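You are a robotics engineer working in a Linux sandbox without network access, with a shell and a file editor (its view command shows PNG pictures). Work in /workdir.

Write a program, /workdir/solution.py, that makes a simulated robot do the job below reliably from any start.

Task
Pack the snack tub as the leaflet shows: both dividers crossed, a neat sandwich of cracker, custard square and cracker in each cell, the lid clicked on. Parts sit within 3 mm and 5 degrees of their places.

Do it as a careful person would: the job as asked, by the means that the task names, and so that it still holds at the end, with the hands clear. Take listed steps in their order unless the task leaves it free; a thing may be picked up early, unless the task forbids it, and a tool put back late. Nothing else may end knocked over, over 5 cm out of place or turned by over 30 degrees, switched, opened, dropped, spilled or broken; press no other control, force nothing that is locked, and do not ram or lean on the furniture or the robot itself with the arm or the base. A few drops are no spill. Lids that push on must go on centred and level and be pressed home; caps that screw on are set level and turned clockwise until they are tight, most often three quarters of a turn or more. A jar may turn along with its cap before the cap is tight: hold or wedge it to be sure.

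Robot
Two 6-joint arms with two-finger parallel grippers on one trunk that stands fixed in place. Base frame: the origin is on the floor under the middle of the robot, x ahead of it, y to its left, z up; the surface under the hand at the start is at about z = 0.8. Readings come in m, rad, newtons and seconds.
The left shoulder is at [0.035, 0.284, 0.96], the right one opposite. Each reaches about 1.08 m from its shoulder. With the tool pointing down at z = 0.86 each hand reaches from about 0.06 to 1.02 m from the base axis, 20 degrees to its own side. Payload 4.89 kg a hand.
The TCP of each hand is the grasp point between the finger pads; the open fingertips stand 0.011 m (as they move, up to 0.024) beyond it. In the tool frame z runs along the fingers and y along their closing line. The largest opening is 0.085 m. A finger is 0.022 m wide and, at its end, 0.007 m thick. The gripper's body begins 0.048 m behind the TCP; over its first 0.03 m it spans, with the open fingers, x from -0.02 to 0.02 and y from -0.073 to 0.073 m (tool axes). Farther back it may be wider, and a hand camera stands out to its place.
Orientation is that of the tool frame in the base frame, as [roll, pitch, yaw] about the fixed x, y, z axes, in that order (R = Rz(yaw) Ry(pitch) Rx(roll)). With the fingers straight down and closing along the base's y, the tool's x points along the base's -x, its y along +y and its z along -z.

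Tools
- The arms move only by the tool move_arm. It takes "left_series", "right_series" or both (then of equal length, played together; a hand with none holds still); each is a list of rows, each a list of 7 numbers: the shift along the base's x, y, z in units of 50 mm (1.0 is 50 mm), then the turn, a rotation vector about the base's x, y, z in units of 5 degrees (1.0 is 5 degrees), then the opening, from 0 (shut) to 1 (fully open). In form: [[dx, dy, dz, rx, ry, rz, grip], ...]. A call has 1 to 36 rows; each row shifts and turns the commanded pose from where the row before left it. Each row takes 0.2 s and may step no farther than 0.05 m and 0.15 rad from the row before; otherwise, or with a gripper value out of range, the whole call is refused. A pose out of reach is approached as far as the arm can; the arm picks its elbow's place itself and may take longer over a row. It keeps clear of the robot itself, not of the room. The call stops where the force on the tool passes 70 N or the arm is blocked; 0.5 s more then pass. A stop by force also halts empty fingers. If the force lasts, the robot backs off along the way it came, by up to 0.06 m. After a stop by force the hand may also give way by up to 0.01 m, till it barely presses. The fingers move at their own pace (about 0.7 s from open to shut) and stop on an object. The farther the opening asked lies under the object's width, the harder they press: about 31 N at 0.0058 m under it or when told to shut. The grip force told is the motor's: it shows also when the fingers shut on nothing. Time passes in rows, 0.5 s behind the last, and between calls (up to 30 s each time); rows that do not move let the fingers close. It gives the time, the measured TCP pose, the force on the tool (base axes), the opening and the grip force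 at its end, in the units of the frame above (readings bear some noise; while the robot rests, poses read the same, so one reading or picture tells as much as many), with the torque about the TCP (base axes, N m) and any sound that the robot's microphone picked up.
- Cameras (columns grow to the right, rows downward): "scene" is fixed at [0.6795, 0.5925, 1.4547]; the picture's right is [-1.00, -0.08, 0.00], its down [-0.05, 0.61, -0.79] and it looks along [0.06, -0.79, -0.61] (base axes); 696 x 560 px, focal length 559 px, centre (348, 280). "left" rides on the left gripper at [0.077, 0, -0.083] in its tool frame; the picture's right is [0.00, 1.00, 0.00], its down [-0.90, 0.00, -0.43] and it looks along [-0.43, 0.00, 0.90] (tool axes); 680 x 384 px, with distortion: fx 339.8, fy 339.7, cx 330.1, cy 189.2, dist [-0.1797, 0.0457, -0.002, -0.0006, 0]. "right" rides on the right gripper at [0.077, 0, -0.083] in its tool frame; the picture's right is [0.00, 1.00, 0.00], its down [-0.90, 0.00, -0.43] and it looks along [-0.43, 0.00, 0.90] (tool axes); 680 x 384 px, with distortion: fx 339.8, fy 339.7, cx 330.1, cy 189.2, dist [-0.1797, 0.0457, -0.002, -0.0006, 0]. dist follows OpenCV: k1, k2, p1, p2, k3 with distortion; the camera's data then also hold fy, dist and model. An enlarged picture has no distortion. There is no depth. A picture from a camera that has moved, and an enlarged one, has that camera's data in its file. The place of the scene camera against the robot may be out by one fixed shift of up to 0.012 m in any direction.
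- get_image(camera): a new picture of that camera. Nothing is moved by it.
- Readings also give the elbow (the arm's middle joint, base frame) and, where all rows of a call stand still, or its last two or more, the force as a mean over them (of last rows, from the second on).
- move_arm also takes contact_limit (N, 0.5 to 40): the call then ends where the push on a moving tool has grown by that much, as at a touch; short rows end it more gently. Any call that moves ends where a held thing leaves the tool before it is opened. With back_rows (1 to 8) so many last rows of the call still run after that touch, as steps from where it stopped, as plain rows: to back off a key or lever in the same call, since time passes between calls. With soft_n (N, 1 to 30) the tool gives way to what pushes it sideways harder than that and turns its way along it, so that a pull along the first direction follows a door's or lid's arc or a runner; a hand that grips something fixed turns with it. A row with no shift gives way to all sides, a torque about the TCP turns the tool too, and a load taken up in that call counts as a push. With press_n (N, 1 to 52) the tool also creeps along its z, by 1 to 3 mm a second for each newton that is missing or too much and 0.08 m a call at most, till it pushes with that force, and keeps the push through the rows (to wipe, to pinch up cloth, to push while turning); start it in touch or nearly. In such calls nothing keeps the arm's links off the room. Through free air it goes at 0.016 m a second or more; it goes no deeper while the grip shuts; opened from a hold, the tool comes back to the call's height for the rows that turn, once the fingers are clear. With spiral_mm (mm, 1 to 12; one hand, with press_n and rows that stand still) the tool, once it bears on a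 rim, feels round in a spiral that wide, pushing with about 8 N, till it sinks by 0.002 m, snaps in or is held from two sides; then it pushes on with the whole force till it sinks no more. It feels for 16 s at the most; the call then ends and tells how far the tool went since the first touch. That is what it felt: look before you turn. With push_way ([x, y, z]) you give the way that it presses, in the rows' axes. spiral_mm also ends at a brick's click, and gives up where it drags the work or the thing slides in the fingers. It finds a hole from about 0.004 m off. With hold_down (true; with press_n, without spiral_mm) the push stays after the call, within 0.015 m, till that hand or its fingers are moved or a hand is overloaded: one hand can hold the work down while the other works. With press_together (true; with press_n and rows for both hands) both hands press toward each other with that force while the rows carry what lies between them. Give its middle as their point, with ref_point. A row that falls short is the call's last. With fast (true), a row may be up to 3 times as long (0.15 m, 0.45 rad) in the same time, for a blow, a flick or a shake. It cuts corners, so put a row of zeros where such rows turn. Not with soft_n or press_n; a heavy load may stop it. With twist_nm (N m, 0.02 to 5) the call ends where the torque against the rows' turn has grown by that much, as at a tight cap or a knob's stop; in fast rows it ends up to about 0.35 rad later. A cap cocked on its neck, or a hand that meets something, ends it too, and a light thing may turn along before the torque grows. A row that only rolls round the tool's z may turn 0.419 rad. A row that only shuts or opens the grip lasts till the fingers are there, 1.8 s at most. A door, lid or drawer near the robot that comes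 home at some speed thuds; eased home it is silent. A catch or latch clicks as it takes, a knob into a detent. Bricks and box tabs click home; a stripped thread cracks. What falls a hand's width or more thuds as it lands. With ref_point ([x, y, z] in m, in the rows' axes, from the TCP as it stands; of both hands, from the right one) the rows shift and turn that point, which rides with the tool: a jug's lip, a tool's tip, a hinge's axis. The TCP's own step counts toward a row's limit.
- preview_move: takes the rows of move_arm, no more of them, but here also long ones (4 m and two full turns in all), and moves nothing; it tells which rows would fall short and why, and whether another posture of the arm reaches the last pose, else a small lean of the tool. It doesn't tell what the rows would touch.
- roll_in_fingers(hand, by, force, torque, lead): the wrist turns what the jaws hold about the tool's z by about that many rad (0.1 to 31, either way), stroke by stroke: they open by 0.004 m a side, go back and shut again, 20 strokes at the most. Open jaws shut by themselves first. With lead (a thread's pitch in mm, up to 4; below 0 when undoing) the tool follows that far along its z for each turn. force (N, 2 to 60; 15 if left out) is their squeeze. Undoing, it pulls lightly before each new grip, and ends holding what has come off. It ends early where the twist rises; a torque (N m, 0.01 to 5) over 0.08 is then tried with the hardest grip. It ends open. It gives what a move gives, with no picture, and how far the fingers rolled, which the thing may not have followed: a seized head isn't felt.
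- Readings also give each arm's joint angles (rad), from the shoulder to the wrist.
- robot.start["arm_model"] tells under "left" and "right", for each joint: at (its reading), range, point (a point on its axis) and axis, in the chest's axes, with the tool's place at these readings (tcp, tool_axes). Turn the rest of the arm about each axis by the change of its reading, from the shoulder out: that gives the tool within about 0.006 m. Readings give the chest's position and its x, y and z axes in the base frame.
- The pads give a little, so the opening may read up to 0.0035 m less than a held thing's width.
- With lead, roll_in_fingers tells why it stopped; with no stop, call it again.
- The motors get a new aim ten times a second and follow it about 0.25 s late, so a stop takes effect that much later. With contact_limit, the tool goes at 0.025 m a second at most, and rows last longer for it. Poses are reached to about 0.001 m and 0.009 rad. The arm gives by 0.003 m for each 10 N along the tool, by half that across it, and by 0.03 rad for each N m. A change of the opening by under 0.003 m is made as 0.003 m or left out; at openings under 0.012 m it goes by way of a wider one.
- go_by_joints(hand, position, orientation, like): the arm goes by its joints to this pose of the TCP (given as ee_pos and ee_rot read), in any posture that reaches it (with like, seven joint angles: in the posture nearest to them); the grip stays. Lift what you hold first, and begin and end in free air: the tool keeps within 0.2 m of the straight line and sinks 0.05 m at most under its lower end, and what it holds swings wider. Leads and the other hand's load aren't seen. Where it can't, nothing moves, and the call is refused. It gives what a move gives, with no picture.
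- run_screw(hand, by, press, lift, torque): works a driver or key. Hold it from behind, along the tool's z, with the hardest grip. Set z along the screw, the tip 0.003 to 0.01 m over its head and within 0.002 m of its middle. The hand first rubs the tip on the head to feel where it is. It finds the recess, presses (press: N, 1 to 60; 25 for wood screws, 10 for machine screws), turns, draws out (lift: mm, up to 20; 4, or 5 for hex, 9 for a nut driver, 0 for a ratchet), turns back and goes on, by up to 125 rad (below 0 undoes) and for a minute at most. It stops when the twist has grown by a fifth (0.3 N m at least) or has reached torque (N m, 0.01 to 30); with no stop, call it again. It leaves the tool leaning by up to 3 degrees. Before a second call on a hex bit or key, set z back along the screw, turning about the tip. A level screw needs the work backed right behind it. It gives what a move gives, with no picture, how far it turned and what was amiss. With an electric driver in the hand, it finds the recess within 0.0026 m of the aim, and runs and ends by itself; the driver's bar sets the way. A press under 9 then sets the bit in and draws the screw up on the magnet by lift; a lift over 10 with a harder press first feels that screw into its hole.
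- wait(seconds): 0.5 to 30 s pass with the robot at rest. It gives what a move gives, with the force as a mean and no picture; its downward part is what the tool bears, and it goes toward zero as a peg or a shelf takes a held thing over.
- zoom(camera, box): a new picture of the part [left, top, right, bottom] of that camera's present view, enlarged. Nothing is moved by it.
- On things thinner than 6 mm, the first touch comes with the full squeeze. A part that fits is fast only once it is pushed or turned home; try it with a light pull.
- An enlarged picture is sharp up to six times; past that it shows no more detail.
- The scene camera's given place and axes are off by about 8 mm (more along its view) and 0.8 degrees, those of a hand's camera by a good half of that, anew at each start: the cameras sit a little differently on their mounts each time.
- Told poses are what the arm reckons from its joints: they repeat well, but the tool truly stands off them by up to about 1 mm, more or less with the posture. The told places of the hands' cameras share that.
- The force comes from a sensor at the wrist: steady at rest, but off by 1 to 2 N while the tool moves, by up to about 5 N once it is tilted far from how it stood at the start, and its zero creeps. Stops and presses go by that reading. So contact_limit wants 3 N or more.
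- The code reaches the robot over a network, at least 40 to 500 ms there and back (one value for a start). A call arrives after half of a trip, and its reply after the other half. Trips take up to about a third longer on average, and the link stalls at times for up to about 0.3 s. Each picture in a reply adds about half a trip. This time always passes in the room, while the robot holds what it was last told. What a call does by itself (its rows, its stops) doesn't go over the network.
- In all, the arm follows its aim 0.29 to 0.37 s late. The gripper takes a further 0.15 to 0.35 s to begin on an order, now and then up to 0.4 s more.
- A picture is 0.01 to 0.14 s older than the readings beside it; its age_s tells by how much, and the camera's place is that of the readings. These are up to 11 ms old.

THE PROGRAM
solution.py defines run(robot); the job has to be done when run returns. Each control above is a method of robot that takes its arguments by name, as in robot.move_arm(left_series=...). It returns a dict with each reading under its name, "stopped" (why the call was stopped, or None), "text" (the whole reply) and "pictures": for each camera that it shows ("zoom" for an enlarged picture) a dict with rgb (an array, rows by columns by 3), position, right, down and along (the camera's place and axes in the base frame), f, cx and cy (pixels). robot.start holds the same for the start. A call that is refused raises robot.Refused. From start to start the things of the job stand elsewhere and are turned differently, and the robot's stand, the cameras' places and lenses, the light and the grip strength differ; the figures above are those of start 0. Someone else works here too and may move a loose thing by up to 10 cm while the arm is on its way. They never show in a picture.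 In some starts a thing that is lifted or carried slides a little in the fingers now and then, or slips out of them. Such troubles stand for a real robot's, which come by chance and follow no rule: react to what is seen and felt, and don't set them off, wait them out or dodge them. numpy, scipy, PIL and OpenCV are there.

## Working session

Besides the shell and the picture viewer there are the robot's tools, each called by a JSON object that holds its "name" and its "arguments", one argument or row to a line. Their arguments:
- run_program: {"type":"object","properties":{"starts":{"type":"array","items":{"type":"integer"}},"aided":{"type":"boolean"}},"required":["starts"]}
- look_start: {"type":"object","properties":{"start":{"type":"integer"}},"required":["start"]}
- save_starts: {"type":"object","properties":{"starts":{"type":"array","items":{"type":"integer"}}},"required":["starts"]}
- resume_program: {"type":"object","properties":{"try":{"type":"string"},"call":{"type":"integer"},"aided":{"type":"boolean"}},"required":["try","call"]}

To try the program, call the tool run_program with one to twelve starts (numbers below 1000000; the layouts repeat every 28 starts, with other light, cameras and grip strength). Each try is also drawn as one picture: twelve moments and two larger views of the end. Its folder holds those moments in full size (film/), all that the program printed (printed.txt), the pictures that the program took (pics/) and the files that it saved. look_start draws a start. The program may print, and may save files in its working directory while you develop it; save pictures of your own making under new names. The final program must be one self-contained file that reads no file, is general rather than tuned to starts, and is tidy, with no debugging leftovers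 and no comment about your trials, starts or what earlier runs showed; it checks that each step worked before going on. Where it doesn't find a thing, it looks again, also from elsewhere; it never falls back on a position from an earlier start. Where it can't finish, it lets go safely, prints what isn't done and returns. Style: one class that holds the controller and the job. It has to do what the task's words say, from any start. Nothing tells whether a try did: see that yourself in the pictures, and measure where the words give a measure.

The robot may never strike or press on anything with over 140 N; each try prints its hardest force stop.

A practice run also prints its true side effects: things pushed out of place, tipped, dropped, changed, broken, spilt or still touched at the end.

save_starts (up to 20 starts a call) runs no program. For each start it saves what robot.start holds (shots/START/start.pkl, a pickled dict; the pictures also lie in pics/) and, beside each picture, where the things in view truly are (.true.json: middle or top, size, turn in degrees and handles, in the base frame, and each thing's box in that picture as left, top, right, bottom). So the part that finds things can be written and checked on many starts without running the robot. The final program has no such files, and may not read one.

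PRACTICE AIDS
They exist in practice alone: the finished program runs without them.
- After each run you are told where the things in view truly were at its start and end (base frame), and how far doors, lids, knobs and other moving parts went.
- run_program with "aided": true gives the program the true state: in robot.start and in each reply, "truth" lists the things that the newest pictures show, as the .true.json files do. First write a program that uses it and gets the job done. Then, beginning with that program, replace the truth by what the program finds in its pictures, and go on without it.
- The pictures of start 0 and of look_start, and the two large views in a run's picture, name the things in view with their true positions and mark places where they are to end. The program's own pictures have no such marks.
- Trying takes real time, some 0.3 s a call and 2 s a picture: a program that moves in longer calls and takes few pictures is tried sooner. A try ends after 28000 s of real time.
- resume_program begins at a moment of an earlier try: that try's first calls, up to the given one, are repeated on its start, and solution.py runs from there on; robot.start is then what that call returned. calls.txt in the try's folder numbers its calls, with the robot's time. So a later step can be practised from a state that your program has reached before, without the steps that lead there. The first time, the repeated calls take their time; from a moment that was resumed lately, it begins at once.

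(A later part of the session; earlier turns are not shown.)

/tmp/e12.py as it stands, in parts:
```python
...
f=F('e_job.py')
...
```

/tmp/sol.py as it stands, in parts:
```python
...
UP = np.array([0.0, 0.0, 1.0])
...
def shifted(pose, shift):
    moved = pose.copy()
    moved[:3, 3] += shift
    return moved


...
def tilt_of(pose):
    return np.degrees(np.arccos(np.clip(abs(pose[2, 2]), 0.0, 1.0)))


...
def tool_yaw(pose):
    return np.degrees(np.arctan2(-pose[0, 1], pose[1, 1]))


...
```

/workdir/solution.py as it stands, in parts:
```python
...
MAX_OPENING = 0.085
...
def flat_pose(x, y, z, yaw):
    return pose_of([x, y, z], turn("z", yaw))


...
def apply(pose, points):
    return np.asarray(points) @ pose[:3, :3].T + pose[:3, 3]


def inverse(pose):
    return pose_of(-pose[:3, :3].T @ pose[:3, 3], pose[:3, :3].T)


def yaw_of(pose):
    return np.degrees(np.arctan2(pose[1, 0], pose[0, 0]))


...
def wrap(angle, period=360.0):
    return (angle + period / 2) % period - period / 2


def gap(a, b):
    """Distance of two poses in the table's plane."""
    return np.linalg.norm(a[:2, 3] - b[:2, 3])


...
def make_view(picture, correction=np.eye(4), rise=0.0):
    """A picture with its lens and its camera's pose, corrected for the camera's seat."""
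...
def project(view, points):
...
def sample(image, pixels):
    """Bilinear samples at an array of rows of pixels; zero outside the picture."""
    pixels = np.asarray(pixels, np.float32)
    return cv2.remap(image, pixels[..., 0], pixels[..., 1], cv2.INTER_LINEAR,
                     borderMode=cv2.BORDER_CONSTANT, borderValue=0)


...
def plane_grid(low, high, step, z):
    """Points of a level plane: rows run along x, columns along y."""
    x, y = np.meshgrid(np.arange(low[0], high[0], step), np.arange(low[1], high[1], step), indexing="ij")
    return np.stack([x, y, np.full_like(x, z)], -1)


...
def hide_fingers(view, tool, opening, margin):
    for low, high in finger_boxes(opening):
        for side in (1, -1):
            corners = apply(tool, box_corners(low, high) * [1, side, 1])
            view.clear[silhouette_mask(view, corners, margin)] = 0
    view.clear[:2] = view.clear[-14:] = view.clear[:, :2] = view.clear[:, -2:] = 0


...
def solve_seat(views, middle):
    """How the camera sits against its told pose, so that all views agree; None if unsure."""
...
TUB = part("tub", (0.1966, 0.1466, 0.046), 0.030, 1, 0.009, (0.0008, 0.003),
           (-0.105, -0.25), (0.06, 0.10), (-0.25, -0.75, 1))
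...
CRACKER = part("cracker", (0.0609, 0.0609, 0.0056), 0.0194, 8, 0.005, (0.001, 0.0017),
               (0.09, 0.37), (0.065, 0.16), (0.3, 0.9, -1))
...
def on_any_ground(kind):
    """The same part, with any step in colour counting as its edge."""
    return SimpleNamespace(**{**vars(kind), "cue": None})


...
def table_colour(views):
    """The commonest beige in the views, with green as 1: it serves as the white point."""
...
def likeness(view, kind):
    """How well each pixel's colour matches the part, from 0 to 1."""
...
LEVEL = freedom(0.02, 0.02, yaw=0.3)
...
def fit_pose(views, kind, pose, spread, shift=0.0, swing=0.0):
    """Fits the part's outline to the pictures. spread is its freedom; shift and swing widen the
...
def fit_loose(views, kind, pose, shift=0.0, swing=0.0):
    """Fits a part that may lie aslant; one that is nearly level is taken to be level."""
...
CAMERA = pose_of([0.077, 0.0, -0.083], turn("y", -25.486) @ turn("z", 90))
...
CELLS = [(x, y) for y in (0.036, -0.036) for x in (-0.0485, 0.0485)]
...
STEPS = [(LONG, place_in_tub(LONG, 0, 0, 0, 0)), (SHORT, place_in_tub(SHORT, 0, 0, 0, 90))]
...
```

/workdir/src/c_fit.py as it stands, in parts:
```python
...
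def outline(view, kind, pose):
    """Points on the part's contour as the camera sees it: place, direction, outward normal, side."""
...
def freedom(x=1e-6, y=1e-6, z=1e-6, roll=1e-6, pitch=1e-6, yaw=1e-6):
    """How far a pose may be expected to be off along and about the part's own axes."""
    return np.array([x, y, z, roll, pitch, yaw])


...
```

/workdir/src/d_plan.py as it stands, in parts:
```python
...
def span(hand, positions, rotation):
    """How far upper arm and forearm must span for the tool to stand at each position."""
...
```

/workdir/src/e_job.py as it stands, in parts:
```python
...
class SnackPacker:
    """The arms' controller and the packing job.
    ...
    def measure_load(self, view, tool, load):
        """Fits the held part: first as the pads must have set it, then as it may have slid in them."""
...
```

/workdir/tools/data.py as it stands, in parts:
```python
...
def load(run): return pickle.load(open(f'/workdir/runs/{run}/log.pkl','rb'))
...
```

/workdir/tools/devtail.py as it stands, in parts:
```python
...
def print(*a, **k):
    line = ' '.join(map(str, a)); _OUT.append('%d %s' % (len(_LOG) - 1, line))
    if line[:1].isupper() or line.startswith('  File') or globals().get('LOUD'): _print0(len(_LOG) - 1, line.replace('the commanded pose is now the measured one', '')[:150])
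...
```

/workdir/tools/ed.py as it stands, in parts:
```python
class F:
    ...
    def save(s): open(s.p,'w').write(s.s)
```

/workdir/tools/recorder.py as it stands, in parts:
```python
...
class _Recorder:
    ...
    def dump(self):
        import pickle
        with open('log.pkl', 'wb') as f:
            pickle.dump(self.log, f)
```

```bash
cd /workdir/tools; cat > t_open.py <<'EOF'
import glob, json, sys, numpy as np, cv2
from PIL import Image
exec(open('/workdir/solution.py').read())
import io, contextlib
with contextlib.redirect_stdout(io.StringIO()):
    from t_end import E
def view_of(path):
    pic = json.load(open(path[:-3] + 'json')); pic['rgb'] = np.array(Image.open(path).convert('RGB'))
    return make_view(pic)
tiles = []
for s, text in E.items():
    x, y, yaw = map(float, text.split(";")[0].split()[1:])
    tub = flat_pose(x, y, 0.823, yaw)
    paths = sorted(glob.glob(f'../runs/052_start{s}/pics/*_right.png'), key=lambda p: -int(p.split('/')[-1].split('_')[0]))
    got = []
    for p in paths[:45]:
        v = view_of(p); px = project(v, np.array([[x, y, 0.823]]))[0]
        if np.linalg.norm(px - [330, 189]) > 30: continue
        c = sample(v.rgb, project(v, apply(tub, [[[0.0485, 0.036, 0.003], [-0.0485, -0.036, 0.003]]])))[0]
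        if (c[:, 0] > c[:, 1]).all():
            got.append((p, v))
        if len(got) == 2: break
    p, v = got[0]
    v.rgb /= np.percentile(v.rgb, 97) / 235
    # camera seat is not known here: line the tub's rim up first
    fits = [max((fit_pose([w], on_any_ground(TUB), tub, LEVEL, 0.012, 3), fit_pose([w], TUB, tub, LEVEL, 0.012, 3)), key=lambda f: f.support) for w in [v]]
    pose = fits[0].pose
    step = 0.0006
    grid = plane_grid((-0.115, -0.09), (0.115, 0.09), step, 0.003)
    img = np.clip(sample(v.rgb, project(v, apply(pose, grid))), 0, 255).astype(np.uint8).copy()
    for cx, cy in CELLS:
        a = ((np.array([cx, cy]) - 0.03045 - [-0.115, -0.09]) / step).round().astype(int); b = ((np.array([cx, cy]) + 0.03045 - [-0.115, -0.09]) / step).round().astype(int)
        cv2.rectangle(img, (int(a[1]), int(a[0])), (int(b[1]), int(b[0])), (255, 0, 255), 1)
    cv2.putText(img, f"{s} #{p.split('/')[-1].split('_')[0]}", (4, 16), 0, 0.55, (0, 0, 255), 2)
    tiles.append(img); print(s, p, round(fits[0].support, 2))
Image.fromarray(np.vstack([np.hstack(tiles[:5]), np.hstack(tiles[5:])])).save('../view/open_tubs.png')
ends = []
for s in E:
    im = Image.open(sorted(glob.glob(f'../runs/052_start{s}/film/11_*.png'))[0]).convert('RGB').resize((380, 306))
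    im = np.array(im); cv2.putText(im, str(s), (4, 20), 0, 0.7, (255, 255, 0), 2); ends.append(im)
Image.fromarray(np.vstack([np.hstack(ends[:5]), np.hstack(ends[5:])])).save('../view/ends.png')
EOF
mkdir -p ../view; python3 t_open.py
```

```text
59 ../runs/052_start59/pics/968_right.png 0.96
61 ../runs/052_start61/pics/997_right.png 0.61
64 ../runs/052_start64/pics/981_right.png 0.69
67 ../runs/052_start67/pics/897_right.png 0.96
68 ../runs/052_start68/pics/982_right.png 0.96
69 ../runs/052_start69/pics/906_right.png 1.0
70 ../runs/052_start70/pics/985_right.png 0.58
71 ../runs/052_start71/pics/973_right.png 0.8
72 ../runs/052_start72/pics/1146_right.png 1.0
73 ../runs/052_start73/pics/1091_right.png 0.52
```

View /workdir/view/open_tubs.png

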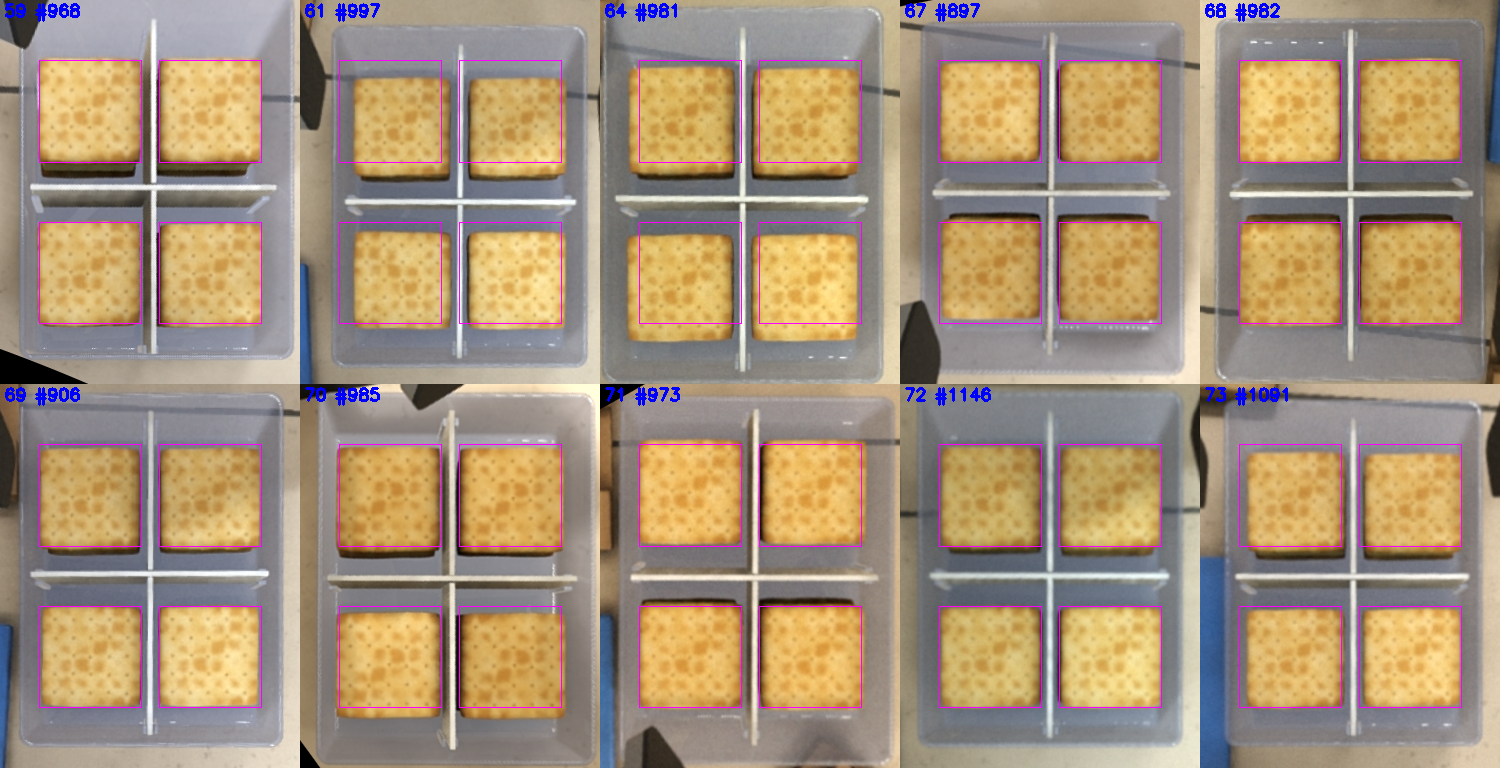

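View /workdir/view/ends.png

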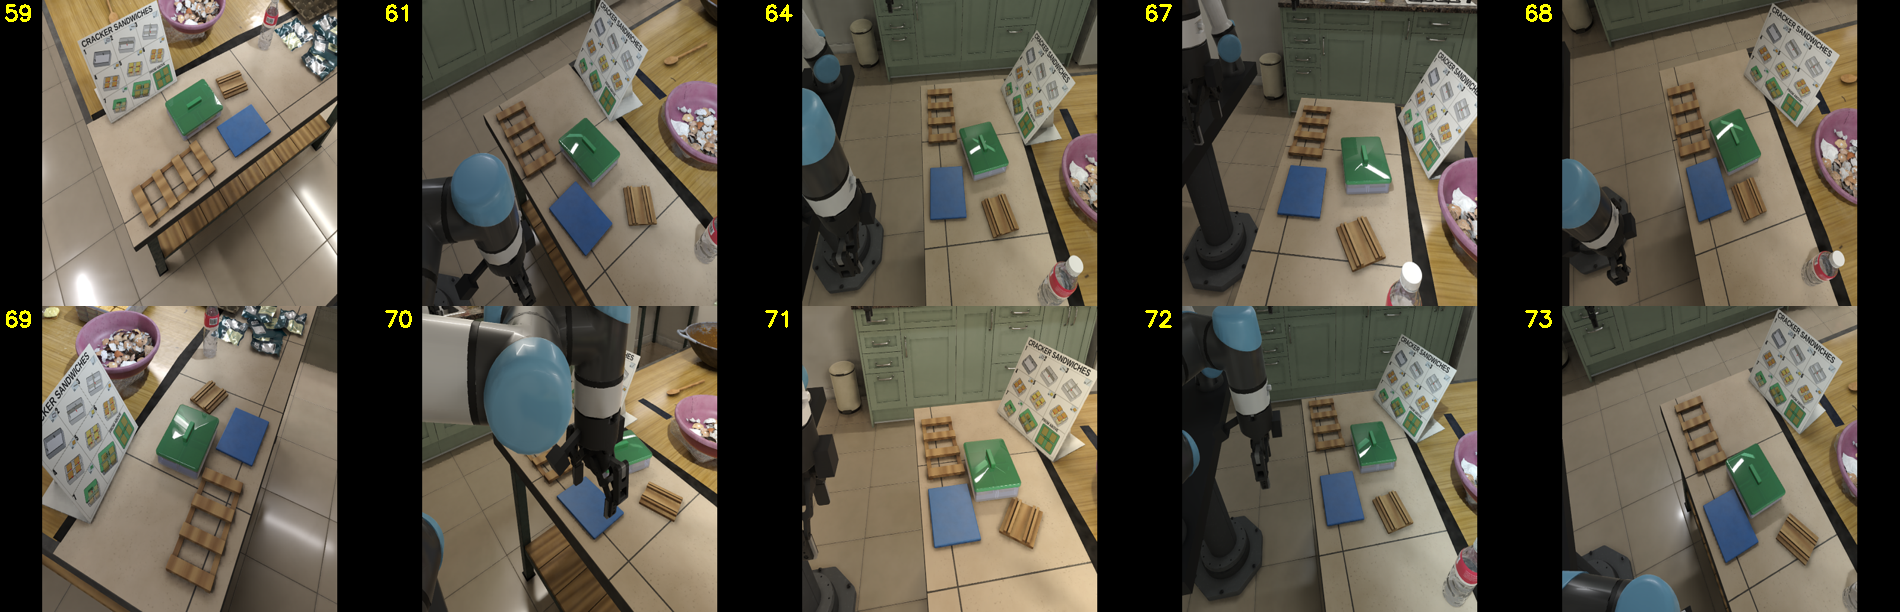

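```bash
cd /workdir/tools; cat > t_meas.py <<'EOF'
"""calibrate from a run's saved pictures, then measure every food part in the last check views before it is covered"""
import glob, json, sys, io, contextlib, numpy as np, cv2
from PIL import Image
exec(open('/workdir/solution.py').read())
with contextlib.redirect_stdout(io.StringIO()):
    from t_end import E
num = lambda p: int(p.split('/')[-1].split('_')[0])
def view_of(path, seat=np.eye(4), rise=0.0, white=1.0, pixels=True):
    pic = json.load(open(path[:-3] + 'json'))
    pic['rgb'] = np.array(Image.open(path).convert('RGB')) if pixels else np.zeros((8, 8, 3))
    v = make_view(pic, seat, rise); v.rgb /= white
    if pixels: hide_fingers(v, v.told @ inverse(CAMERA), MAX_OPENING, 8)
    return v
tiles = []
for s, text in E.items():
    x, y, yaw = map(float, text.split(";")[0].split()[1:])
    paths = sorted(glob.glob(f'../runs/052_start{s}/pics/*_right.png'), key=num)
    paths = [p for p in paths if num(p) > 0]
    cal = [view_of(p) for p in paths[:11]]
    white = table_colour(cal[:2])
    c = cal[2]; middle = apply(c.pose, [0, 0, 0.20]); middle[2] = CRACKER.top
    solved = solve_seat(cal[2:] + cal[:2], middle)
    h = solved.points[abs(solved.points[:, 2] - CRACKER.top) < 0.006, 2]; rise = CRACKER.top - np.median(h)
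    # pairs of check views: consecutive pictures that both aim at the tub from 0.24 m
    aims = [apply(view_of(p, pixels=False).pose, [0, 0, 0.24]) for p in paths]
    pairs = [i for i in range(len(paths) - 1) if abs(aims[i][2] - 0.823) < 0.008 and np.linalg.norm(aims[i] - aims[i + 1]) < 0.02 and np.linalg.norm(aims[i][:2] - [x, y]) < 0.03]
    res = {}; tub = flat_pose(x, y, 0.823, yaw); best = None
    for i in pairs[::-1]:
        V = [view_of(p, solved.seat, rise, white) for p in paths[i:i + 2]]
        fit = fit_pose(V, TUB, tub, LEVEL, 0.006, 2)
        if fit.support < 0.6: continue
        for v in V: v.screens = [(k, fit.pose @ pl) for k, pl in STEPS[:2]]
        for k, (kind, place) in list(enumerate(STEPS))[2:14]:
            if k in res or (k < 10 and k + 4 not in res): continue
            goal = fit.pose @ place
            f = fit_loose(V, kind, goal, 0.004, 5); off = inverse(goal) @ f.pose
            alike = np.mean([sample(likeness(v, kind), project(v, apply(goal, plane_grid((-.02, -.02), (.02, .02), .004, kind.size[2] / 2)))).mean() for v in V])
            if f.support > 0.7 and abs(off[2, 3]) < 0.0025 and alike > 0.5:
                res[k] = (gap(f.pose, goal) * 1e3, abs(wrap(yaw_of(off), 90)))
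                if k == 13 and best is None: best = V[0], fit.pose
        if len(res) == 12: break
    A = np.array(list(res.values()))
    print(s, "n=%d max %.1f mm %.1f deg |" % (len(res), *A.max(0)), " ".join("%.1f" % res[k][0] if k in res else "-" for k in range(2, 14)), flush=True)
EOF
python3 t_meas.py
```

```text
59 n=12 max 1.1 mm 0.8 deg | 1.1 0.9 0.9 0.3 0.9 0.6 0.6 0.6 0.9 0.5 0.5 0.8
61 n=12 max 1.0 mm 0.6 deg | 1.0 0.5 0.9 0.9 0.3 0.7 0.5 1.0 0.8 0.5 0.4 0.2
64 n=12 max 1.7 mm 0.7 deg | 0.6 0.7 0.4 0.3 0.1 0.8 0.4 0.4 1.7 0.9 1.3 0.1
67 n=12 max 0.9 mm 0.8 deg | 0.3 0.6 0.8 0.3 0.5 0.6 0.4 0.9 0.4 0.2 0.9 0.7
68 n=12 max 1.2 mm 0.5 deg | 0.2 0.7 0.2 0.9 1.0 1.2 0.9 0.5 0.7 0.6 0.7 1.2
69 n=12 max 1.4 mm 0.6 deg | 1.4 0.5 1.0 0.4 1.3 0.8 0.8 0.8 0.6 0.3 1.1 0.4
70 n=12 max 1.5 mm 0.6 deg | 1.5 0.2 1.5 0.5 0.3 0.6 1.5 1.1 0.2 0.9 0.8 0.1
71 n=12 max 1.8 mm 0.7 deg | 0.6 0.5 0.4 1.8 0.3 0.2 0.4 0.7 0.5 0.3 0.3 0.5
72 n=12 max 1.3 mm 0.5 deg | 1.2 1.2 1.3 0.8 0.2 1.2 0.5 0.8 0.5 1.0 0.4 0.6
73 n=12 max 1.2 mm 0.8 deg | 0.2 1.2 0.4 1.1 0.6 0.8 1.0 0.5 0.8 0.8 0.9 0.3
```

```bash
cd /workdir/runs; for s in 59 61 67 68 70 71 72 73; do echo "$s left pics: $(ls 052_start$s/pics | grep left.png | cut -d_ -f1 | sort -n | tr '\n' ' ')"; done; cat 052_start73/printed.txt
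```

```text
59 left pics: 000 044 047 049 052 054 056 059 061 064 066 069 071 074 733 735 971 973 975 977 984 986 
61 left pics: 000 045 048 050 053 055 058 060 063 065 068 070 073 075 923 925 
67 left pics: 000 045 047 050 052 055 057 060 062 065 067 070 072 075 881 883 
68 left pics: 000 045 048 050 053 055 058 060 063 065 068 070 073 075 502 504 682 684 
70 left pics: 000 045 048 050 053 055 058 060 063 065 068 070 073 075 616 618 793 795 
71 left pics: 000 045 048 050 053 055 058 060 063 065 068 070 073 075 958 960 990 992 995 997 1004 1006 
72 left pics: 000 045 048 050 053 055 058 060 063 065 068 070 073 075 698 700 751 753 822 824 917 919 
73 left pics: 000 045 048 050 053 055 058 060 063 065 068 070 073 075 902 904 972 974 
Looking again: the arm was stopped: stopped in row 7 (right hand): the force on the tool changed by as much as was asked; the commanded pose now lies on the row's line, as far along as the tool got.
Looking again: the arm was stopped: stopped in row 12 (right hand): the force on the tool changed by as much as was asked; the commanded pose now lies on the row's line, as far along as the tool got.
The tub is packed and its lid is on.
```

```bash
cd /workdir/tools; cat > t_before.py <<'EOF'
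import glob, sys, json, numpy as np, cv2
from PIL import Image
num = lambda p: int(p.split('/')[-1].split('_')[0])
rows = []
for spec in sys.argv[1:]:
    s, at = spec.split(':'); at = int(at)
    paths = sorted(glob.glob(f'../runs/052_start{s}/pics/*_right.png'), key=num)
    sel = [p for p in paths if num(p) < at][-3:] + [p for p in paths if num(p) > at][:1]
    row = []
    for p in sel:
        im = np.array(Image.open(p).convert('RGB').resize((476, 269))); cv2.putText(im, f"{s} #{num(p)}", (4, 18), 0, 0.6, (255, 0, 0), 2); row.append(im)
        print(s, num(p), json.load(open(p[:-3] + 'json'))['position'])
    rows.append(np.hstack(row))
Image.fromarray(np.vstack(rows)).save('../view/a.png')
EOF
python3 t_before.py 73:902 73:972 59:733
```

```text
73 884 [0.7262, -0.1445, 0.9237]
73 886 [0.724, -0.1446, 0.9239]
73 890 [0.6741, 0.2225, 0.8947]
73 908 [0.5525, -0.1384, 1.1622]
73 954 [0.7255, -0.1446, 0.9205]
73 956 [0.7241, -0.1453, 0.9237]
73 960 [0.668, 0.2233, 0.8943]
73 977 [0.5538, -0.0612, 1.1607]
59 699 [0.7989, -0.1845, 0.9553]
59 718 [0.8176, -0.0791, 1.0383]
59 720 [0.8699, -0.228, 1.0386]
59 738 [0.5544, -0.1374, 1.1615]
```

View /workdir/view/a.png

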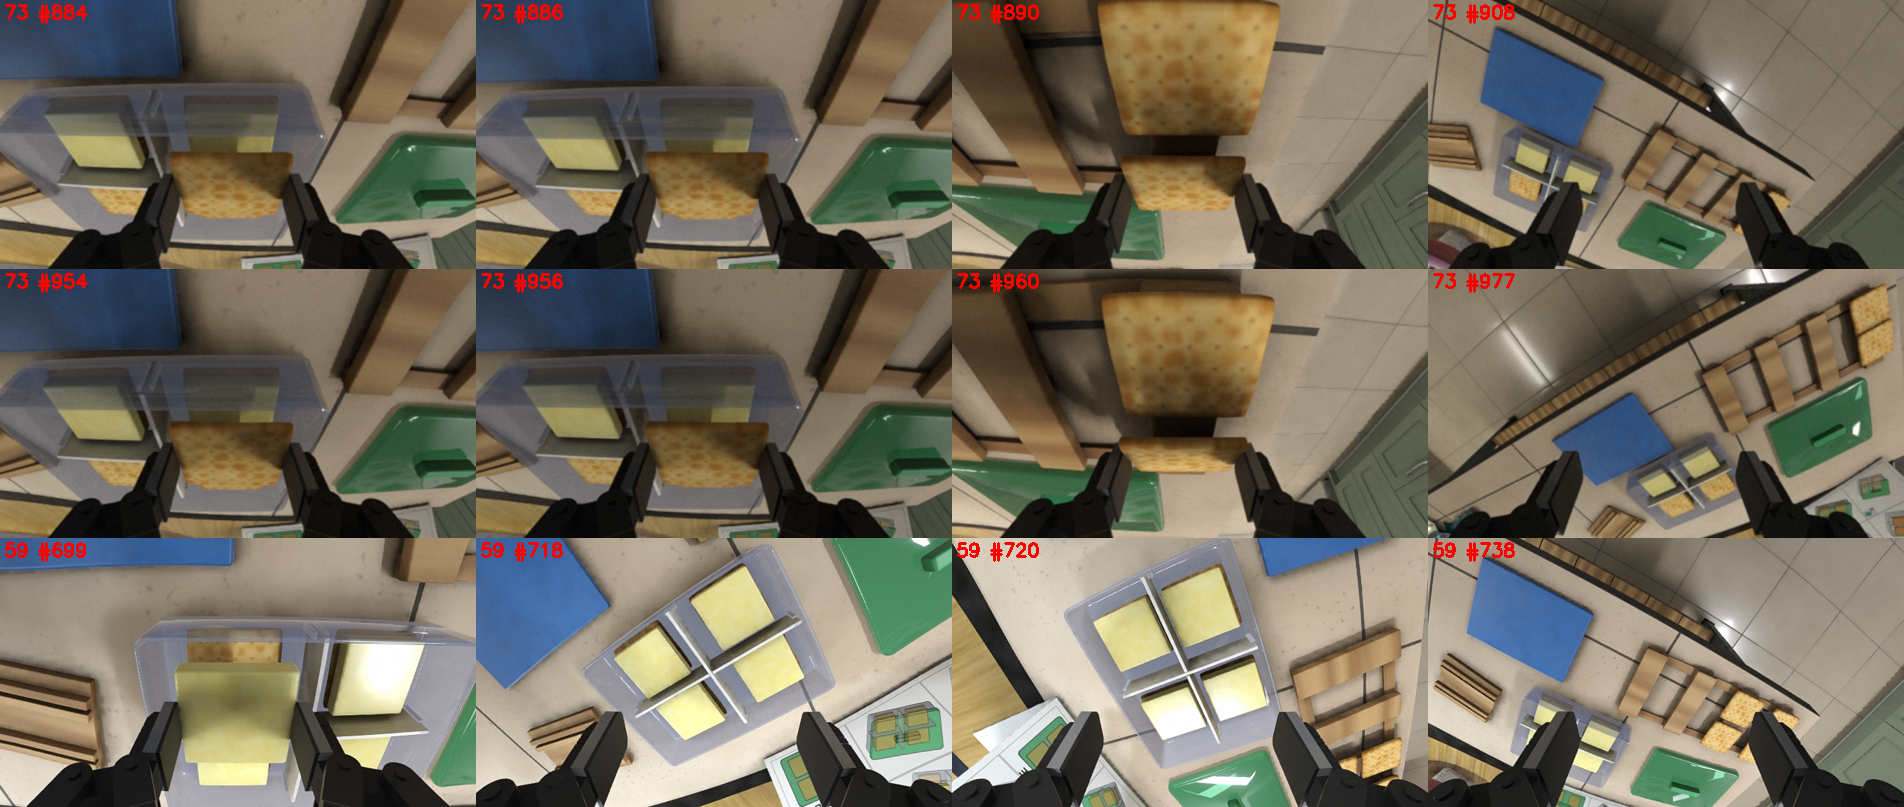

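```bash
cd /workdir/tools; sed -n '1,/^tiles = \[\]/p' t_meas.py > /tmp/head.py; cat > /tmp/t73.py <<'EOF'
exec(open('/tmp/head.py').read())
s = 73
paths = [p for p in sorted(glob.glob(f'../runs/052_start{s}/pics/*_right.png'), key=num) if num(p) > 0]
cal = [view_of(p) for p in paths[:11]]; white = table_colour(cal[:2])
middle = apply(cal[2].pose, [0, 0, 0.20]); middle[2] = CRACKER.top
solved = solve_seat(cal[2:] + cal[:2], middle)
h = solved.points[abs(solved.points[:, 2] - CRACKER.top) < 0.006, 2]; rise = CRACKER.top - np.median(h)
import pickle; pickle.dump((solved.seat, rise, white), open('/tmp/c73.pkl', 'wb'))
for p in paths:
    if 845 < num(p) < 1075:
        v = view_of(p, solved.seat, rise, pixels=False); t = v.told @ inverse(CAMERA)
        print(num(p), t[:3, 3].round(4), 'yaw %.1f tilt %.1f span %.3f' % (tool_yaw(t), tilt_of(t), span('right', t[:3, 3], t[:3, :3])))
EOF
PYTHONPATH=. python3 /tmp/t73.py
```

```text
Traceback (most recent call last):
  File "/tmp/t73.py", line 1, in <module>
    exec(open('/tmp/head.py').read())
    ~~~~^^^^^^^^^^^^^^^^^^^^^^^^^^^^^
  File "<string>", line 2, in <module>
ModuleNotFoundError: No module named 'cv2'
```

```bash
cd /workdir/tools; PYTHONPATH=.:$PYTHONPATH python3 /tmp/t73.py
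```

```text
846 [ 0.8798 -0.1916  0.9586] yaw -63.5 tilt 15.3 span 0.794
848 [ 0.8748 -0.1745  0.958 ] yaw 96.0 tilt 14.6 span 0.792
850 [0.7678 0.1973 0.9034] yaw 66.7 tilt 9.7 span 0.811
852 [0.758  0.209  0.9036] yaw 16.6 tilt 10.3 span 0.809
854 [0.7259 0.2235 0.9397] yaw 1.6 tilt 14.8 span 0.797
856 [0.741  0.186  0.9382] yaw 41.5 tilt 14.9 span 0.765
859 [0.7767 0.1658 0.9396] yaw 81.3 tilt 15.0 span 0.795
861 [0.7694 0.2255 0.8665] yaw 1.6 tilt 20.2 span 0.798
863 [0.7773 0.224  0.8425] yaw 1.6 tilt 20.2 span 0.800
870 [0.7797 0.2252 0.8484] yaw 1.6 tilt 20.2 span 0.803
874 [ 0.8297 -0.1372  0.8714] yaw 3.6 tilt 20.3 span 0.643
876 [ 0.8278 -0.1377  0.8713] yaw 3.6 tilt 19.8 span 0.642
878 [ 0.8264 -0.1392  0.8714] yaw 3.6 tilt 19.8 span 0.640
880 [ 0.8267 -0.1383  0.8733] yaw 3.6 tilt 19.8 span 0.641
882 [ 0.8245 -0.1384  0.8733] yaw 3.6 tilt 19.8 span 0.639
884 [ 0.8266 -0.1382  0.873 ] yaw 3.6 tilt 19.8 span 0.641
886 [ 0.8244 -0.1383  0.8732] yaw 3.6 tilt 19.8 span 0.639
890 [0.7748 0.225  0.8442] yaw 1.5 tilt 19.9 span 0.800
908 [ 0.6188 -0.0998  1.0802] yaw 30.0 tilt 0.3 span 0.643
910 [ 0.8198 -0.1195  1.0805] yaw 30.1 tilt 11.8 span 0.740
912 [ 0.8201 -0.4507  1.0808] yaw 30.2 tilt 12.2 span 0.696
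914 [ 0.5993 -0.4499  1.079 ] yaw 30.3 tilt 0.3 span 0.555
916 [ 0.8757 -0.1734  0.9595] yaw 96.0 tilt 14.9 span 0.792
918 [ 0.88   -0.1916  0.9587] yaw -63.8 tilt 15.4 span 0.794
920 [ 0.8791 -0.1919  0.9585] yaw -63.8 tilt 14.7 span 0.793
922 [ 0.8738 -0.1748  0.9585] yaw 95.9 tilt 14.9 span 0.791
924 [0.7664 0.199  0.9053] yaw 66.5 tilt 10.0 span 0.810
926 [0.7553 0.2119 0.9055] yaw 17.3 tilt 10.0 span 0.810
928 [0.7217 0.2223 0.9417] yaw 1.5 tilt 15.1 span 0.793
930 [0.7373 0.1846 0.9415] yaw 41.7 tilt 15.1 span 0.762
932 [0.7723 0.1654 0.9415] yaw 81.6 tilt 14.9 span 0.794
934 [0.764  0.2255 0.8663] yaw 1.0 tilt 19.5 span 0.797
936 [0.7717 0.2256 0.8424] yaw 1.5 tilt 20.0 span 0.798
943 [0.7746 0.2257 0.8471] yaw 1.5 tilt 20.0 span 0.801
947 [ 0.8296 -0.1375  0.8706] yaw 3.4 tilt 20.1 span 0.643
949 [ 0.8278 -0.1392  0.8708] yaw 3.4 tilt 20.1 span 0.640
951 [ 0.8265 -0.1376  0.8706] yaw 3.4 tilt 20.1 span 0.640
954 [ 0.8261 -0.1385  0.8703] yaw 3.4 tilt 20.1 span 0.639
956 [ 0.8247 -0.1392  0.8735] yaw 3.4 tilt 20.1 span 0.638
960 [0.7685 0.2258 0.8435] yaw 1.4 tilt 19.8 span 0.797
977 [ 0.6202 -0.0999  1.0788] yaw -30.0 tilt 0.2 span 0.643
979 [ 0.8197 -0.1196  1.08  ] yaw -30.1 tilt 12.1 span 0.758
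981 [ 0.8196 -0.4497  1.0802] yaw -30.1 tilt 12.2 span 0.692
983 [ 0.5998 -0.4501  1.08  ] yaw -29.8 tilt 0.3 span 0.557
985 [ 0.8802 -0.1933  0.959 ] yaw -64.3 tilt 15.3 span 0.794
987 [ 0.8761 -0.1755  0.9594] yaw 95.9 tilt 14.8 span 0.793
989 [ 0.8741 -0.1746  0.9584] yaw 96.9 tilt 14.4 span 0.788
991 [ 0.8782 -0.1921  0.9583] yaw -64.4 tilt 15.5 span 0.792
994 [0.7559 0.2104 0.9071] yaw 16.5 tilt 10.2 span 0.809
996 [0.7658 0.1979 0.9077] yaw 66.9 tilt 9.9 span 0.810
998 [0.7546 0.2234 0.872 ] yaw 2.1 tilt 13.0 span 0.805
1000 [0.7609 0.2226 0.8478] yaw 2.1 tilt 13.4 span 0.805
1007 [0.7621 0.2236 0.8532] yaw 2.1 tilt 13.6 span 0.809
1009 [ 0.6992 -0.044   0.8425] yaw -0.2 tilt 20.2 span 0.568
1015 [ 0.7267 -0.0597  0.9037] yaw -50.5 tilt 15.0 span 0.690
1017 [ 0.7085 -0.0262  0.9035] yaw 110.0 tilt 15.1 span 0.687
1019 [ 0.7166 -0.0453  0.8675] yaw -0.5 tilt 0.5 span 0.663
1021 [ 0.7156 -0.0446  0.8426] yaw -0.5 tilt 0.0 span 0.655
1028 [ 0.7154 -0.0444  0.8472] yaw -0.5 tilt 0.0 span 0.656
1031 [ 0.8351 -0.1378  0.8697] yaw 3.2 tilt 0.1 span 0.730
1033 [ 0.8364 -0.1371  0.8707] yaw 3.7 tilt 0.1 span 0.732
1051 [ 0.8792 -0.1925  0.959 ] yaw -63.5 tilt 15.1 span 0.791
1053 [ 0.8744 -0.1745  0.9596] yaw 95.8 tilt 14.8 span 0.790
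1055 [0.7117 0.2072 0.8984] yaw 69.5 tilt 10.2 span 0.774
1057 [0.6985 0.2202 0.9007] yaw 19.7 tilt 10.2 span 0.773
1059 [0.7146 0.2252 0.8691] yaw -0.2 tilt 5.1 span 0.807
1061 [0.7175 0.2248 0.8413] yaw 0.4 tilt 5.1 span 0.804
1068 [0.7184 0.2256 0.8481] yaw 0.4 tilt 5.0 span 0.806
1071 [ 0.841  -0.2349  0.87  ] yaw 3.6 tilt 5.2 span 0.685
```

```bash
cd /workdir/tools; cat > /tmp/t73b.py <<'EOF'
exec(open('/tmp/head.py').read())
import pickle; seat, rise, white = pickle.load(open('/tmp/c73.pkl', 'rb'))
def V(n, opening):
    pic = json.load(open(f'../runs/052_start73/pics/{n}_right.json')); pic['rgb'] = np.array(Image.open(f'../runs/052_start73/pics/{n}_right.png').convert('RGB'))
    v = make_view(pic, seat, rise); v.rgb /= white; v.tool = v.told @ inverse(CAMERA); hide_fingers(v, v.tool, opening, 5); return v
tiles = []
def draw(v, poses, label):
    im = cv2.resize(np.clip(v.rgb, 0, 255).astype(np.uint8)[150:384, 200:460], None, fx=1.8, fy=1.8, interpolation=cv2.INTER_CUBIC)
    for pose, col in zip(poses, [(255, 0, 0), (0, 0, 255)]):
        for u, w in project(v, outline(v, CRACKER, pose).points): cv2.circle(im, (int((u - 200 + .5) * 1.8), int((w - 150 + .5) * 1.8)), 1, col, -1)
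    cv2.putText(im, label, (4, 18), 0, 0.6, (255, 0, 255), 2); tiles.append(im)
for before, held in (((850, 852, 854, 856, 859, 861, 863), (870, 874, 876, 878, 880, 882, 884, 886)), ((924, 926, 928, 930, 932, 934, 936), (943, 947, 949, 951, 954, 956))):
    views = [V(n, 0.085 if i < 5 else 0.069) for i, n in enumerate(before)]
    f = fit_loose(views, CRACKER, flat_pose(0.787 if before[0] < 900 else 0.782, 0.224, 0.8166, 1), 0.006, 4); print('on rack', f.pose[:3, 3].round(4), round(yaw_of(f.pose), 1), tilt_of(f.pose), f.support)
    v = V(held[0], 0.06); first = inverse(shifted(v.tool, -0.014 * UP)) @ f.pose; first[1, 3] = 0
    load = SimpleNamespace(kind=CRACKER, pose=first.copy())
    for n in held:
        v = V(n, 0.06); free = fit_pose([v], on_any_ground(CRACKER), v.tool @ first, freedom(0.005, 0.001, 0.005, pitch=0.3))
        SnackPacker.measure_load(None, V(n, 0.06), v.tool, load)
        off = inverse(first) @ load.pose; fo = inverse(v.tool @ first) @ free.pose
        print(n, 'program', (off[:3, 3] * 1e3).round(1), '| free', (fo[:3, 3] * 1e3).round(1), 'pitch %.1f' % np.degrees(np.arcsin(-fo[2, 0])), 'support %.2f' % free.support)
        if n in (870, 874, 878, 886, 943, 947, 951, 956): draw(v, [v.tool @ first, v.tool @ load.pose], str(n))
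Image.fromarray(np.vstack([np.hstack(tiles[:4]), np.hstack(tiles[4:])])).save('../view/a.png')
EOF
PYTHONPATH=.:$PYTHONPATH python3 /tmp/t73b.py
```

```text
on rack [0.7864 0.2251 0.8172] 1.6 1.4787793334710982e-06 0.8166666666666667
870 program [ 0.1  0.  -0. ] | free [ 0.1 -0.   0.1] pitch 0.9 support 1.00
874 program [ 1.6 -0.   0. ] | free [ 0.5 -0.   0.7] pitch -0.9 support 0.90
876 program [ 3.3 -0.   0. ] | free [ 0.7 -0.   1.2] pitch -2.3 support 0.90
878 program [ 3.3  0.  -2. ] | free [ 0.9 -0.   1.4] pitch -2.9 support 0.93
880 program [ 5.2  0.  -2. ] | free [ 0.5 -0.   0.9] pitch -1.4 support 0.87
882 program [ 3.8  0.  -2. ] | free [ 0.7 -0.   1.1] pitch -2.2 support 0.87
884 program [ 5.5  0.  -2. ] | free [ 0.5 -0.   0.9] pitch -1.4 support 0.87
886 program [ 4.3  0.  -2. ] | free [ 0.7 -0.   1.2] pitch -2.3 support 0.87
on rack [0.7814 0.2254 0.8168] 1.5 1.4787793334710982e-06 0.7880952380952381
943 program [-0.5 -0.  -0. ] | free [-0.1  0.  -0.2] pitch 0.9 support 1.00
947 program [ 1.2 -0.   0. ] | free [ 0.3 -0.   0.5] pitch -1.0 support 0.90
949 program [ 2. -0.  0.] | free [ 0.4 -0.   0.7] pitch -1.6 support 0.90
951 program [ 3. -0.  0.] | free [ 0.5 -0.   0.8] pitch -2.0 support 0.93
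954 program [ 3.  -0.  -2.3] | free [ 0.6 -0.   0.9] pitch -2.3 support 0.90
956 program [ 4.5 -0.  -2.3] | free [ 0.2 -0.   0.3] pitch -0.6 support 0.90
```

View /workdir/view/a.png

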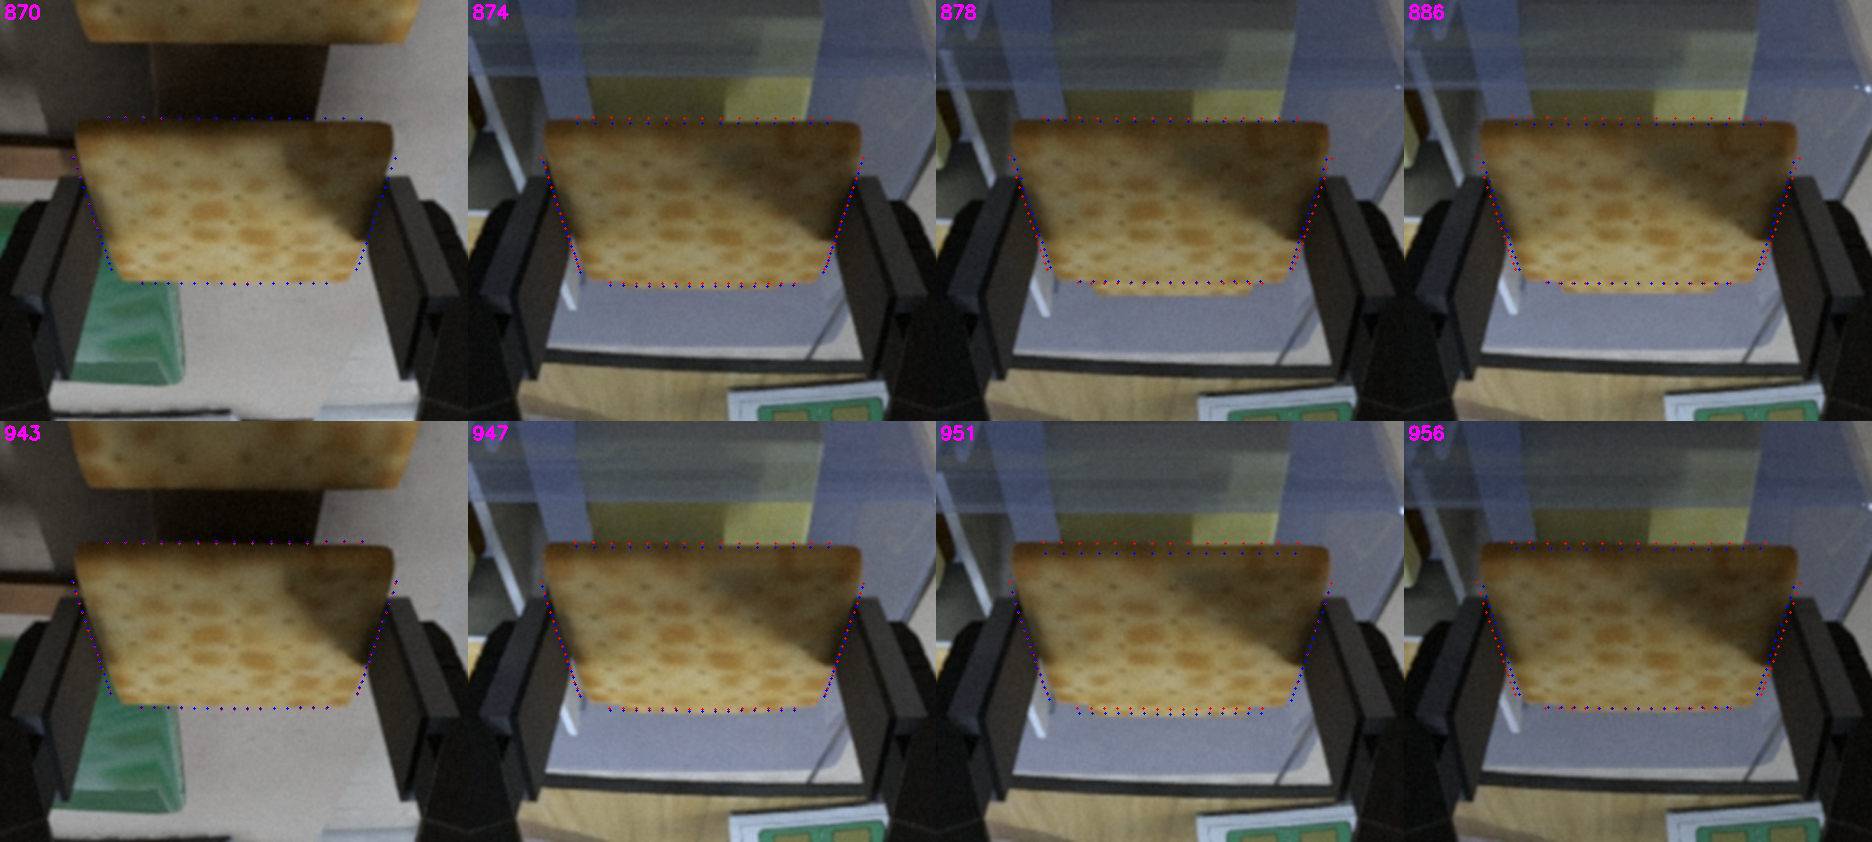

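```bash
cd /workdir/tools; cp ../solution.py /workdir/tools/final_v1.py; cat devtail.py; sed -n 1,40p dbg.py; cat t_lid.py
```

```text
# ---- development harness ----
import pickle as _pk, traceback as _tb, time as _time
_LOG = []
_print0, _OUT = print, []
def print(*a, **k):
    line = ' '.join(map(str, a)); _OUT.append('%d %s' % (len(_LOG) - 1, line))
    if line[:1].isupper() or line.startswith('  File') or globals().get('LOUD'): _print0(len(_LOG) - 1, line.replace('the commanded pose is now the measured one', '')[:150])
class _Recorder:
    def __init__(self, robot):
        self._r, self.start, self.Refused = robot, robot.start, robot.Refused
        _LOG.append(dict(call='start', args={}, reply=robot.start, notes=[]))
    def __getattr__(self, name):
        fn = getattr(self._r, name)
        def call(**kw):
            reply = fn(**kw)
            import sys
            f, st = sys._getframe(1), []
            while f:
                if 'self' in f.f_locals and f.f_code.co_name not in ('call', 'play', 'glide', 'wrapped'): st.append(f.f_code.co_name)
                f = f.f_back
            _LOG.append(dict(call=name, args=kw, reply=reply, stack=st[::-1], notes=[]))
            return reply
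        return call
_fit0, _view0 = fit_pose, make_view
def make_view(*a, **k):
    v = _view0(*a, **k); v.index = len(_LOG) - 1; return v
def fit_pose(views, kind, pose, freedom, shift=0.0, swing=0.0):
    import sys
    r = _fit0(views, kind, pose, freedom, shift, swing)
    if _LOG: _LOG[-1]['notes'].append(dict(by=sys._getframe(1).f_code.co_name, kind=kind.name, views=[v.index for v in views], prior=pose, freedom=freedom, shift=shift, swing=swing, pose=r.pose, support=r.support, seen=r.seen, strength=r.strength, growth=(r.strength - r.merit) / 100))
    return r
_look0 = SnackPacker.look
def _look(self, hand):
    n = len(_LOG); arm = self.hands[hand]
    try: return _look0(self, hand)
    finally:
        if len(_LOG) > n: _LOG[n]['state'] = dict(seat=arm.seat, rise=arm.rise, white=arm.white, width=self.reply[hand + '_gripper_width'], load=None if not arm.load else (arm.load.kind.name, arm.load.pose, arm.load.hold.tool), known={k: list(v) for k, v in self.known.items()}, fixtures=[(k.name, p) for k, p in self.fixtures.values()])
SnackPacker.look = _look
_run0 = run
def run(robot):
    try:
        (globals().get('experiment') or _run0)(_Recorder(robot))
    except Exception:
        _print0(*[l for l in _tb.format_exc().splitlines() if l.startswith("  File") or not l.startswith(" ")][-3:], sep="\n")
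    finally:
        open('out.txt', 'w').write('\n'.join(_OUT) + '\n')
        with open('log.pkl', 'wb') as f: _pk.dump(_LOG, f)
"""dbg.py run [list a b | show i j k ...]"""
import sys; sys.path.insert(0,'/workdir/tools')
from data import *
exec(libs('a','b','c','d')); G=globals()
KINDS={k.name:k for k in (TUB,LID,CRACKER,CUSTARD,LONG,SHORT,*FALLEN.values())}
TN={'tub':'snack tub','lid':'snack tub lid','cracker':'plain cracker'}
def getview(L,i):
    e=L[i]; st=e['state']; h=e['args']['camera']
    v=make_view(e['reply']['pictures'][h],np.eye(4) if st['seat'] is None else st['seat'],st['rise']); v.rgb/=st['white']
    v.tool=v.told@inverse(CAMERA); hide_fingers(v,v.tool,st['width'],5); v.index=i; return v
def truth_err(L,i,kind,pose):
    T=[t for t in (L[i]['reply'].get('truth') or []) if t['name']==TN.get(kind,kind)]
    if not T: return ''
    t=min(T,key=lambda t:np.linalg.norm(np.array(t['centre'])-pose[:3,3])); c=np.array(t['centre'])
    if kind=='lid': c[2]-=0.008
    return 'err %s y%.0f t%.0f/%.0f'%(((pose[:3,3]-c)*1e3).round(1),wrap(yaw_of(pose)-t['yaw'],KINDS[kind].period),tilt_of(pose),t['tilt'])
def listing(L,a,b,moves=True):
    for i in range(a,min(b,len(L))):
        e=L[i]; r=e['reply']
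        if e['call']=='move_arm':
            h='right' if 'right_series' in e['args'] else 'left'
            if moves or r['stopped']: print(i,'/'.join(e['stack'][-3:]),len(e['args'][h+'_series']),np.array(r[h+'_ee_pos']),'F',r[h+'_wrist_force'],'w %.1f %.1fN'%(r[h+'_gripper_width']*1e3,r[h+'_gripper_force']),(r['stopped'] or '')[:70])
        elif e['call']=='get_image':
            print(i,'IMG','/'.join(e['stack'][-3:-1]))
            for n in e['notes']:
                if n['by']!='detect' or len(e['notes'])<5: print('     ',n['by'],n['kind'],'sup %.2f str %.2f seen %.2f g%.1f'%(n['support'],n.get('strength',0),n['seen'],n.get('growth',0)*1e3),n['pose'][:3,3],'%.2f'%yaw_of(n['pose']),truth_err(L,i,n['kind'],n['pose']))
def show(L,ids,out='a.png',cols=2,scale=1):
    ids=[next(j for j in range(i,len(L)) if 'state' in L[j]) for i in ids]
    ims=[]
    for i in ids:
        v=getview(L,i); fits=[(KINDS[n['kind']],n['pose']) for e in L[i:i+2] for n in e['notes'] if i in n['views']]
        ims.append(draw(G,v,fits))
    sheet(ims,out,cols,scale,ids)
def moved(L,thr=0.0025):
    last={}
    for i,e in enumerate(L):
        for t in (e['reply'].get('truth') or []):
            c=np.array(t['centre']); l=last.setdefault(t['name'],[])
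            if l and min(np.linalg.norm(c-o) for o in l[-8:])>thr and not e.get('state',{}).get('load',None): print(i,'/'.join(e.get('stack',[])[-4:-2]),t['name'],c,t['yaw'],t['tilt'])
            if not l or min(np.linalg.norm(c-o) for o in l)>thr: l.append(c)
"""how far tub and food move while the lid goes on"""
from dbg import *
import glob,os
for run in sorted(os.path.basename(p) for a in sys.argv[1:] for p in glob.glob('../runs/'+a+'*')):
    try: L=load(run)
    except Exception: continue
    I=[i for i,e in enumerate(L) if 'state' in e and 'close_lid' in e['stack']]
    J=[i for i,e in enumerate(L) if 'state' in e and I and i>I[-1]]
    if not J or not L[J[0]]['reply'].get('truth'): continue
    def get(ii):
        T=[t for i in ii for t in L[i]['reply']['truth']]
        return [np.array(t['centre']) for t in T if t['name']=='snack tub'],[np.array(t['centre']) for t in T if t['name'] in('plain cracker','custard square')],[t for t in T if t['name']=='snack tub lid']
    K=[i for i,e in enumerate(L) if 'state' in e and i<=I[-1]][-14:]
    t0,f0,_=get(K); t1,f1,_=get(J[:2]); lid=get(I[-1:])[2]
    f0=f0[::-1]
    d=[f-next(g for g in f0 if np.linalg.norm(g-f)<0.007) for f in f1 if any(np.linalg.norm(g-f)<0.007 for g in f0)]
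    N=[n for n in L[I[-1]]['notes'] if n['kind']=='lid']
    print(run,'tub',((t1[0]-t0[-1])*1e3).round(1)[:2],'food',(np.mean(d,0)*1e3).round(1)[:2],len(d),'lid before',((lid[0]['centre']-t0[-1])*1e3).round(1)[:2] if lid else None)
```

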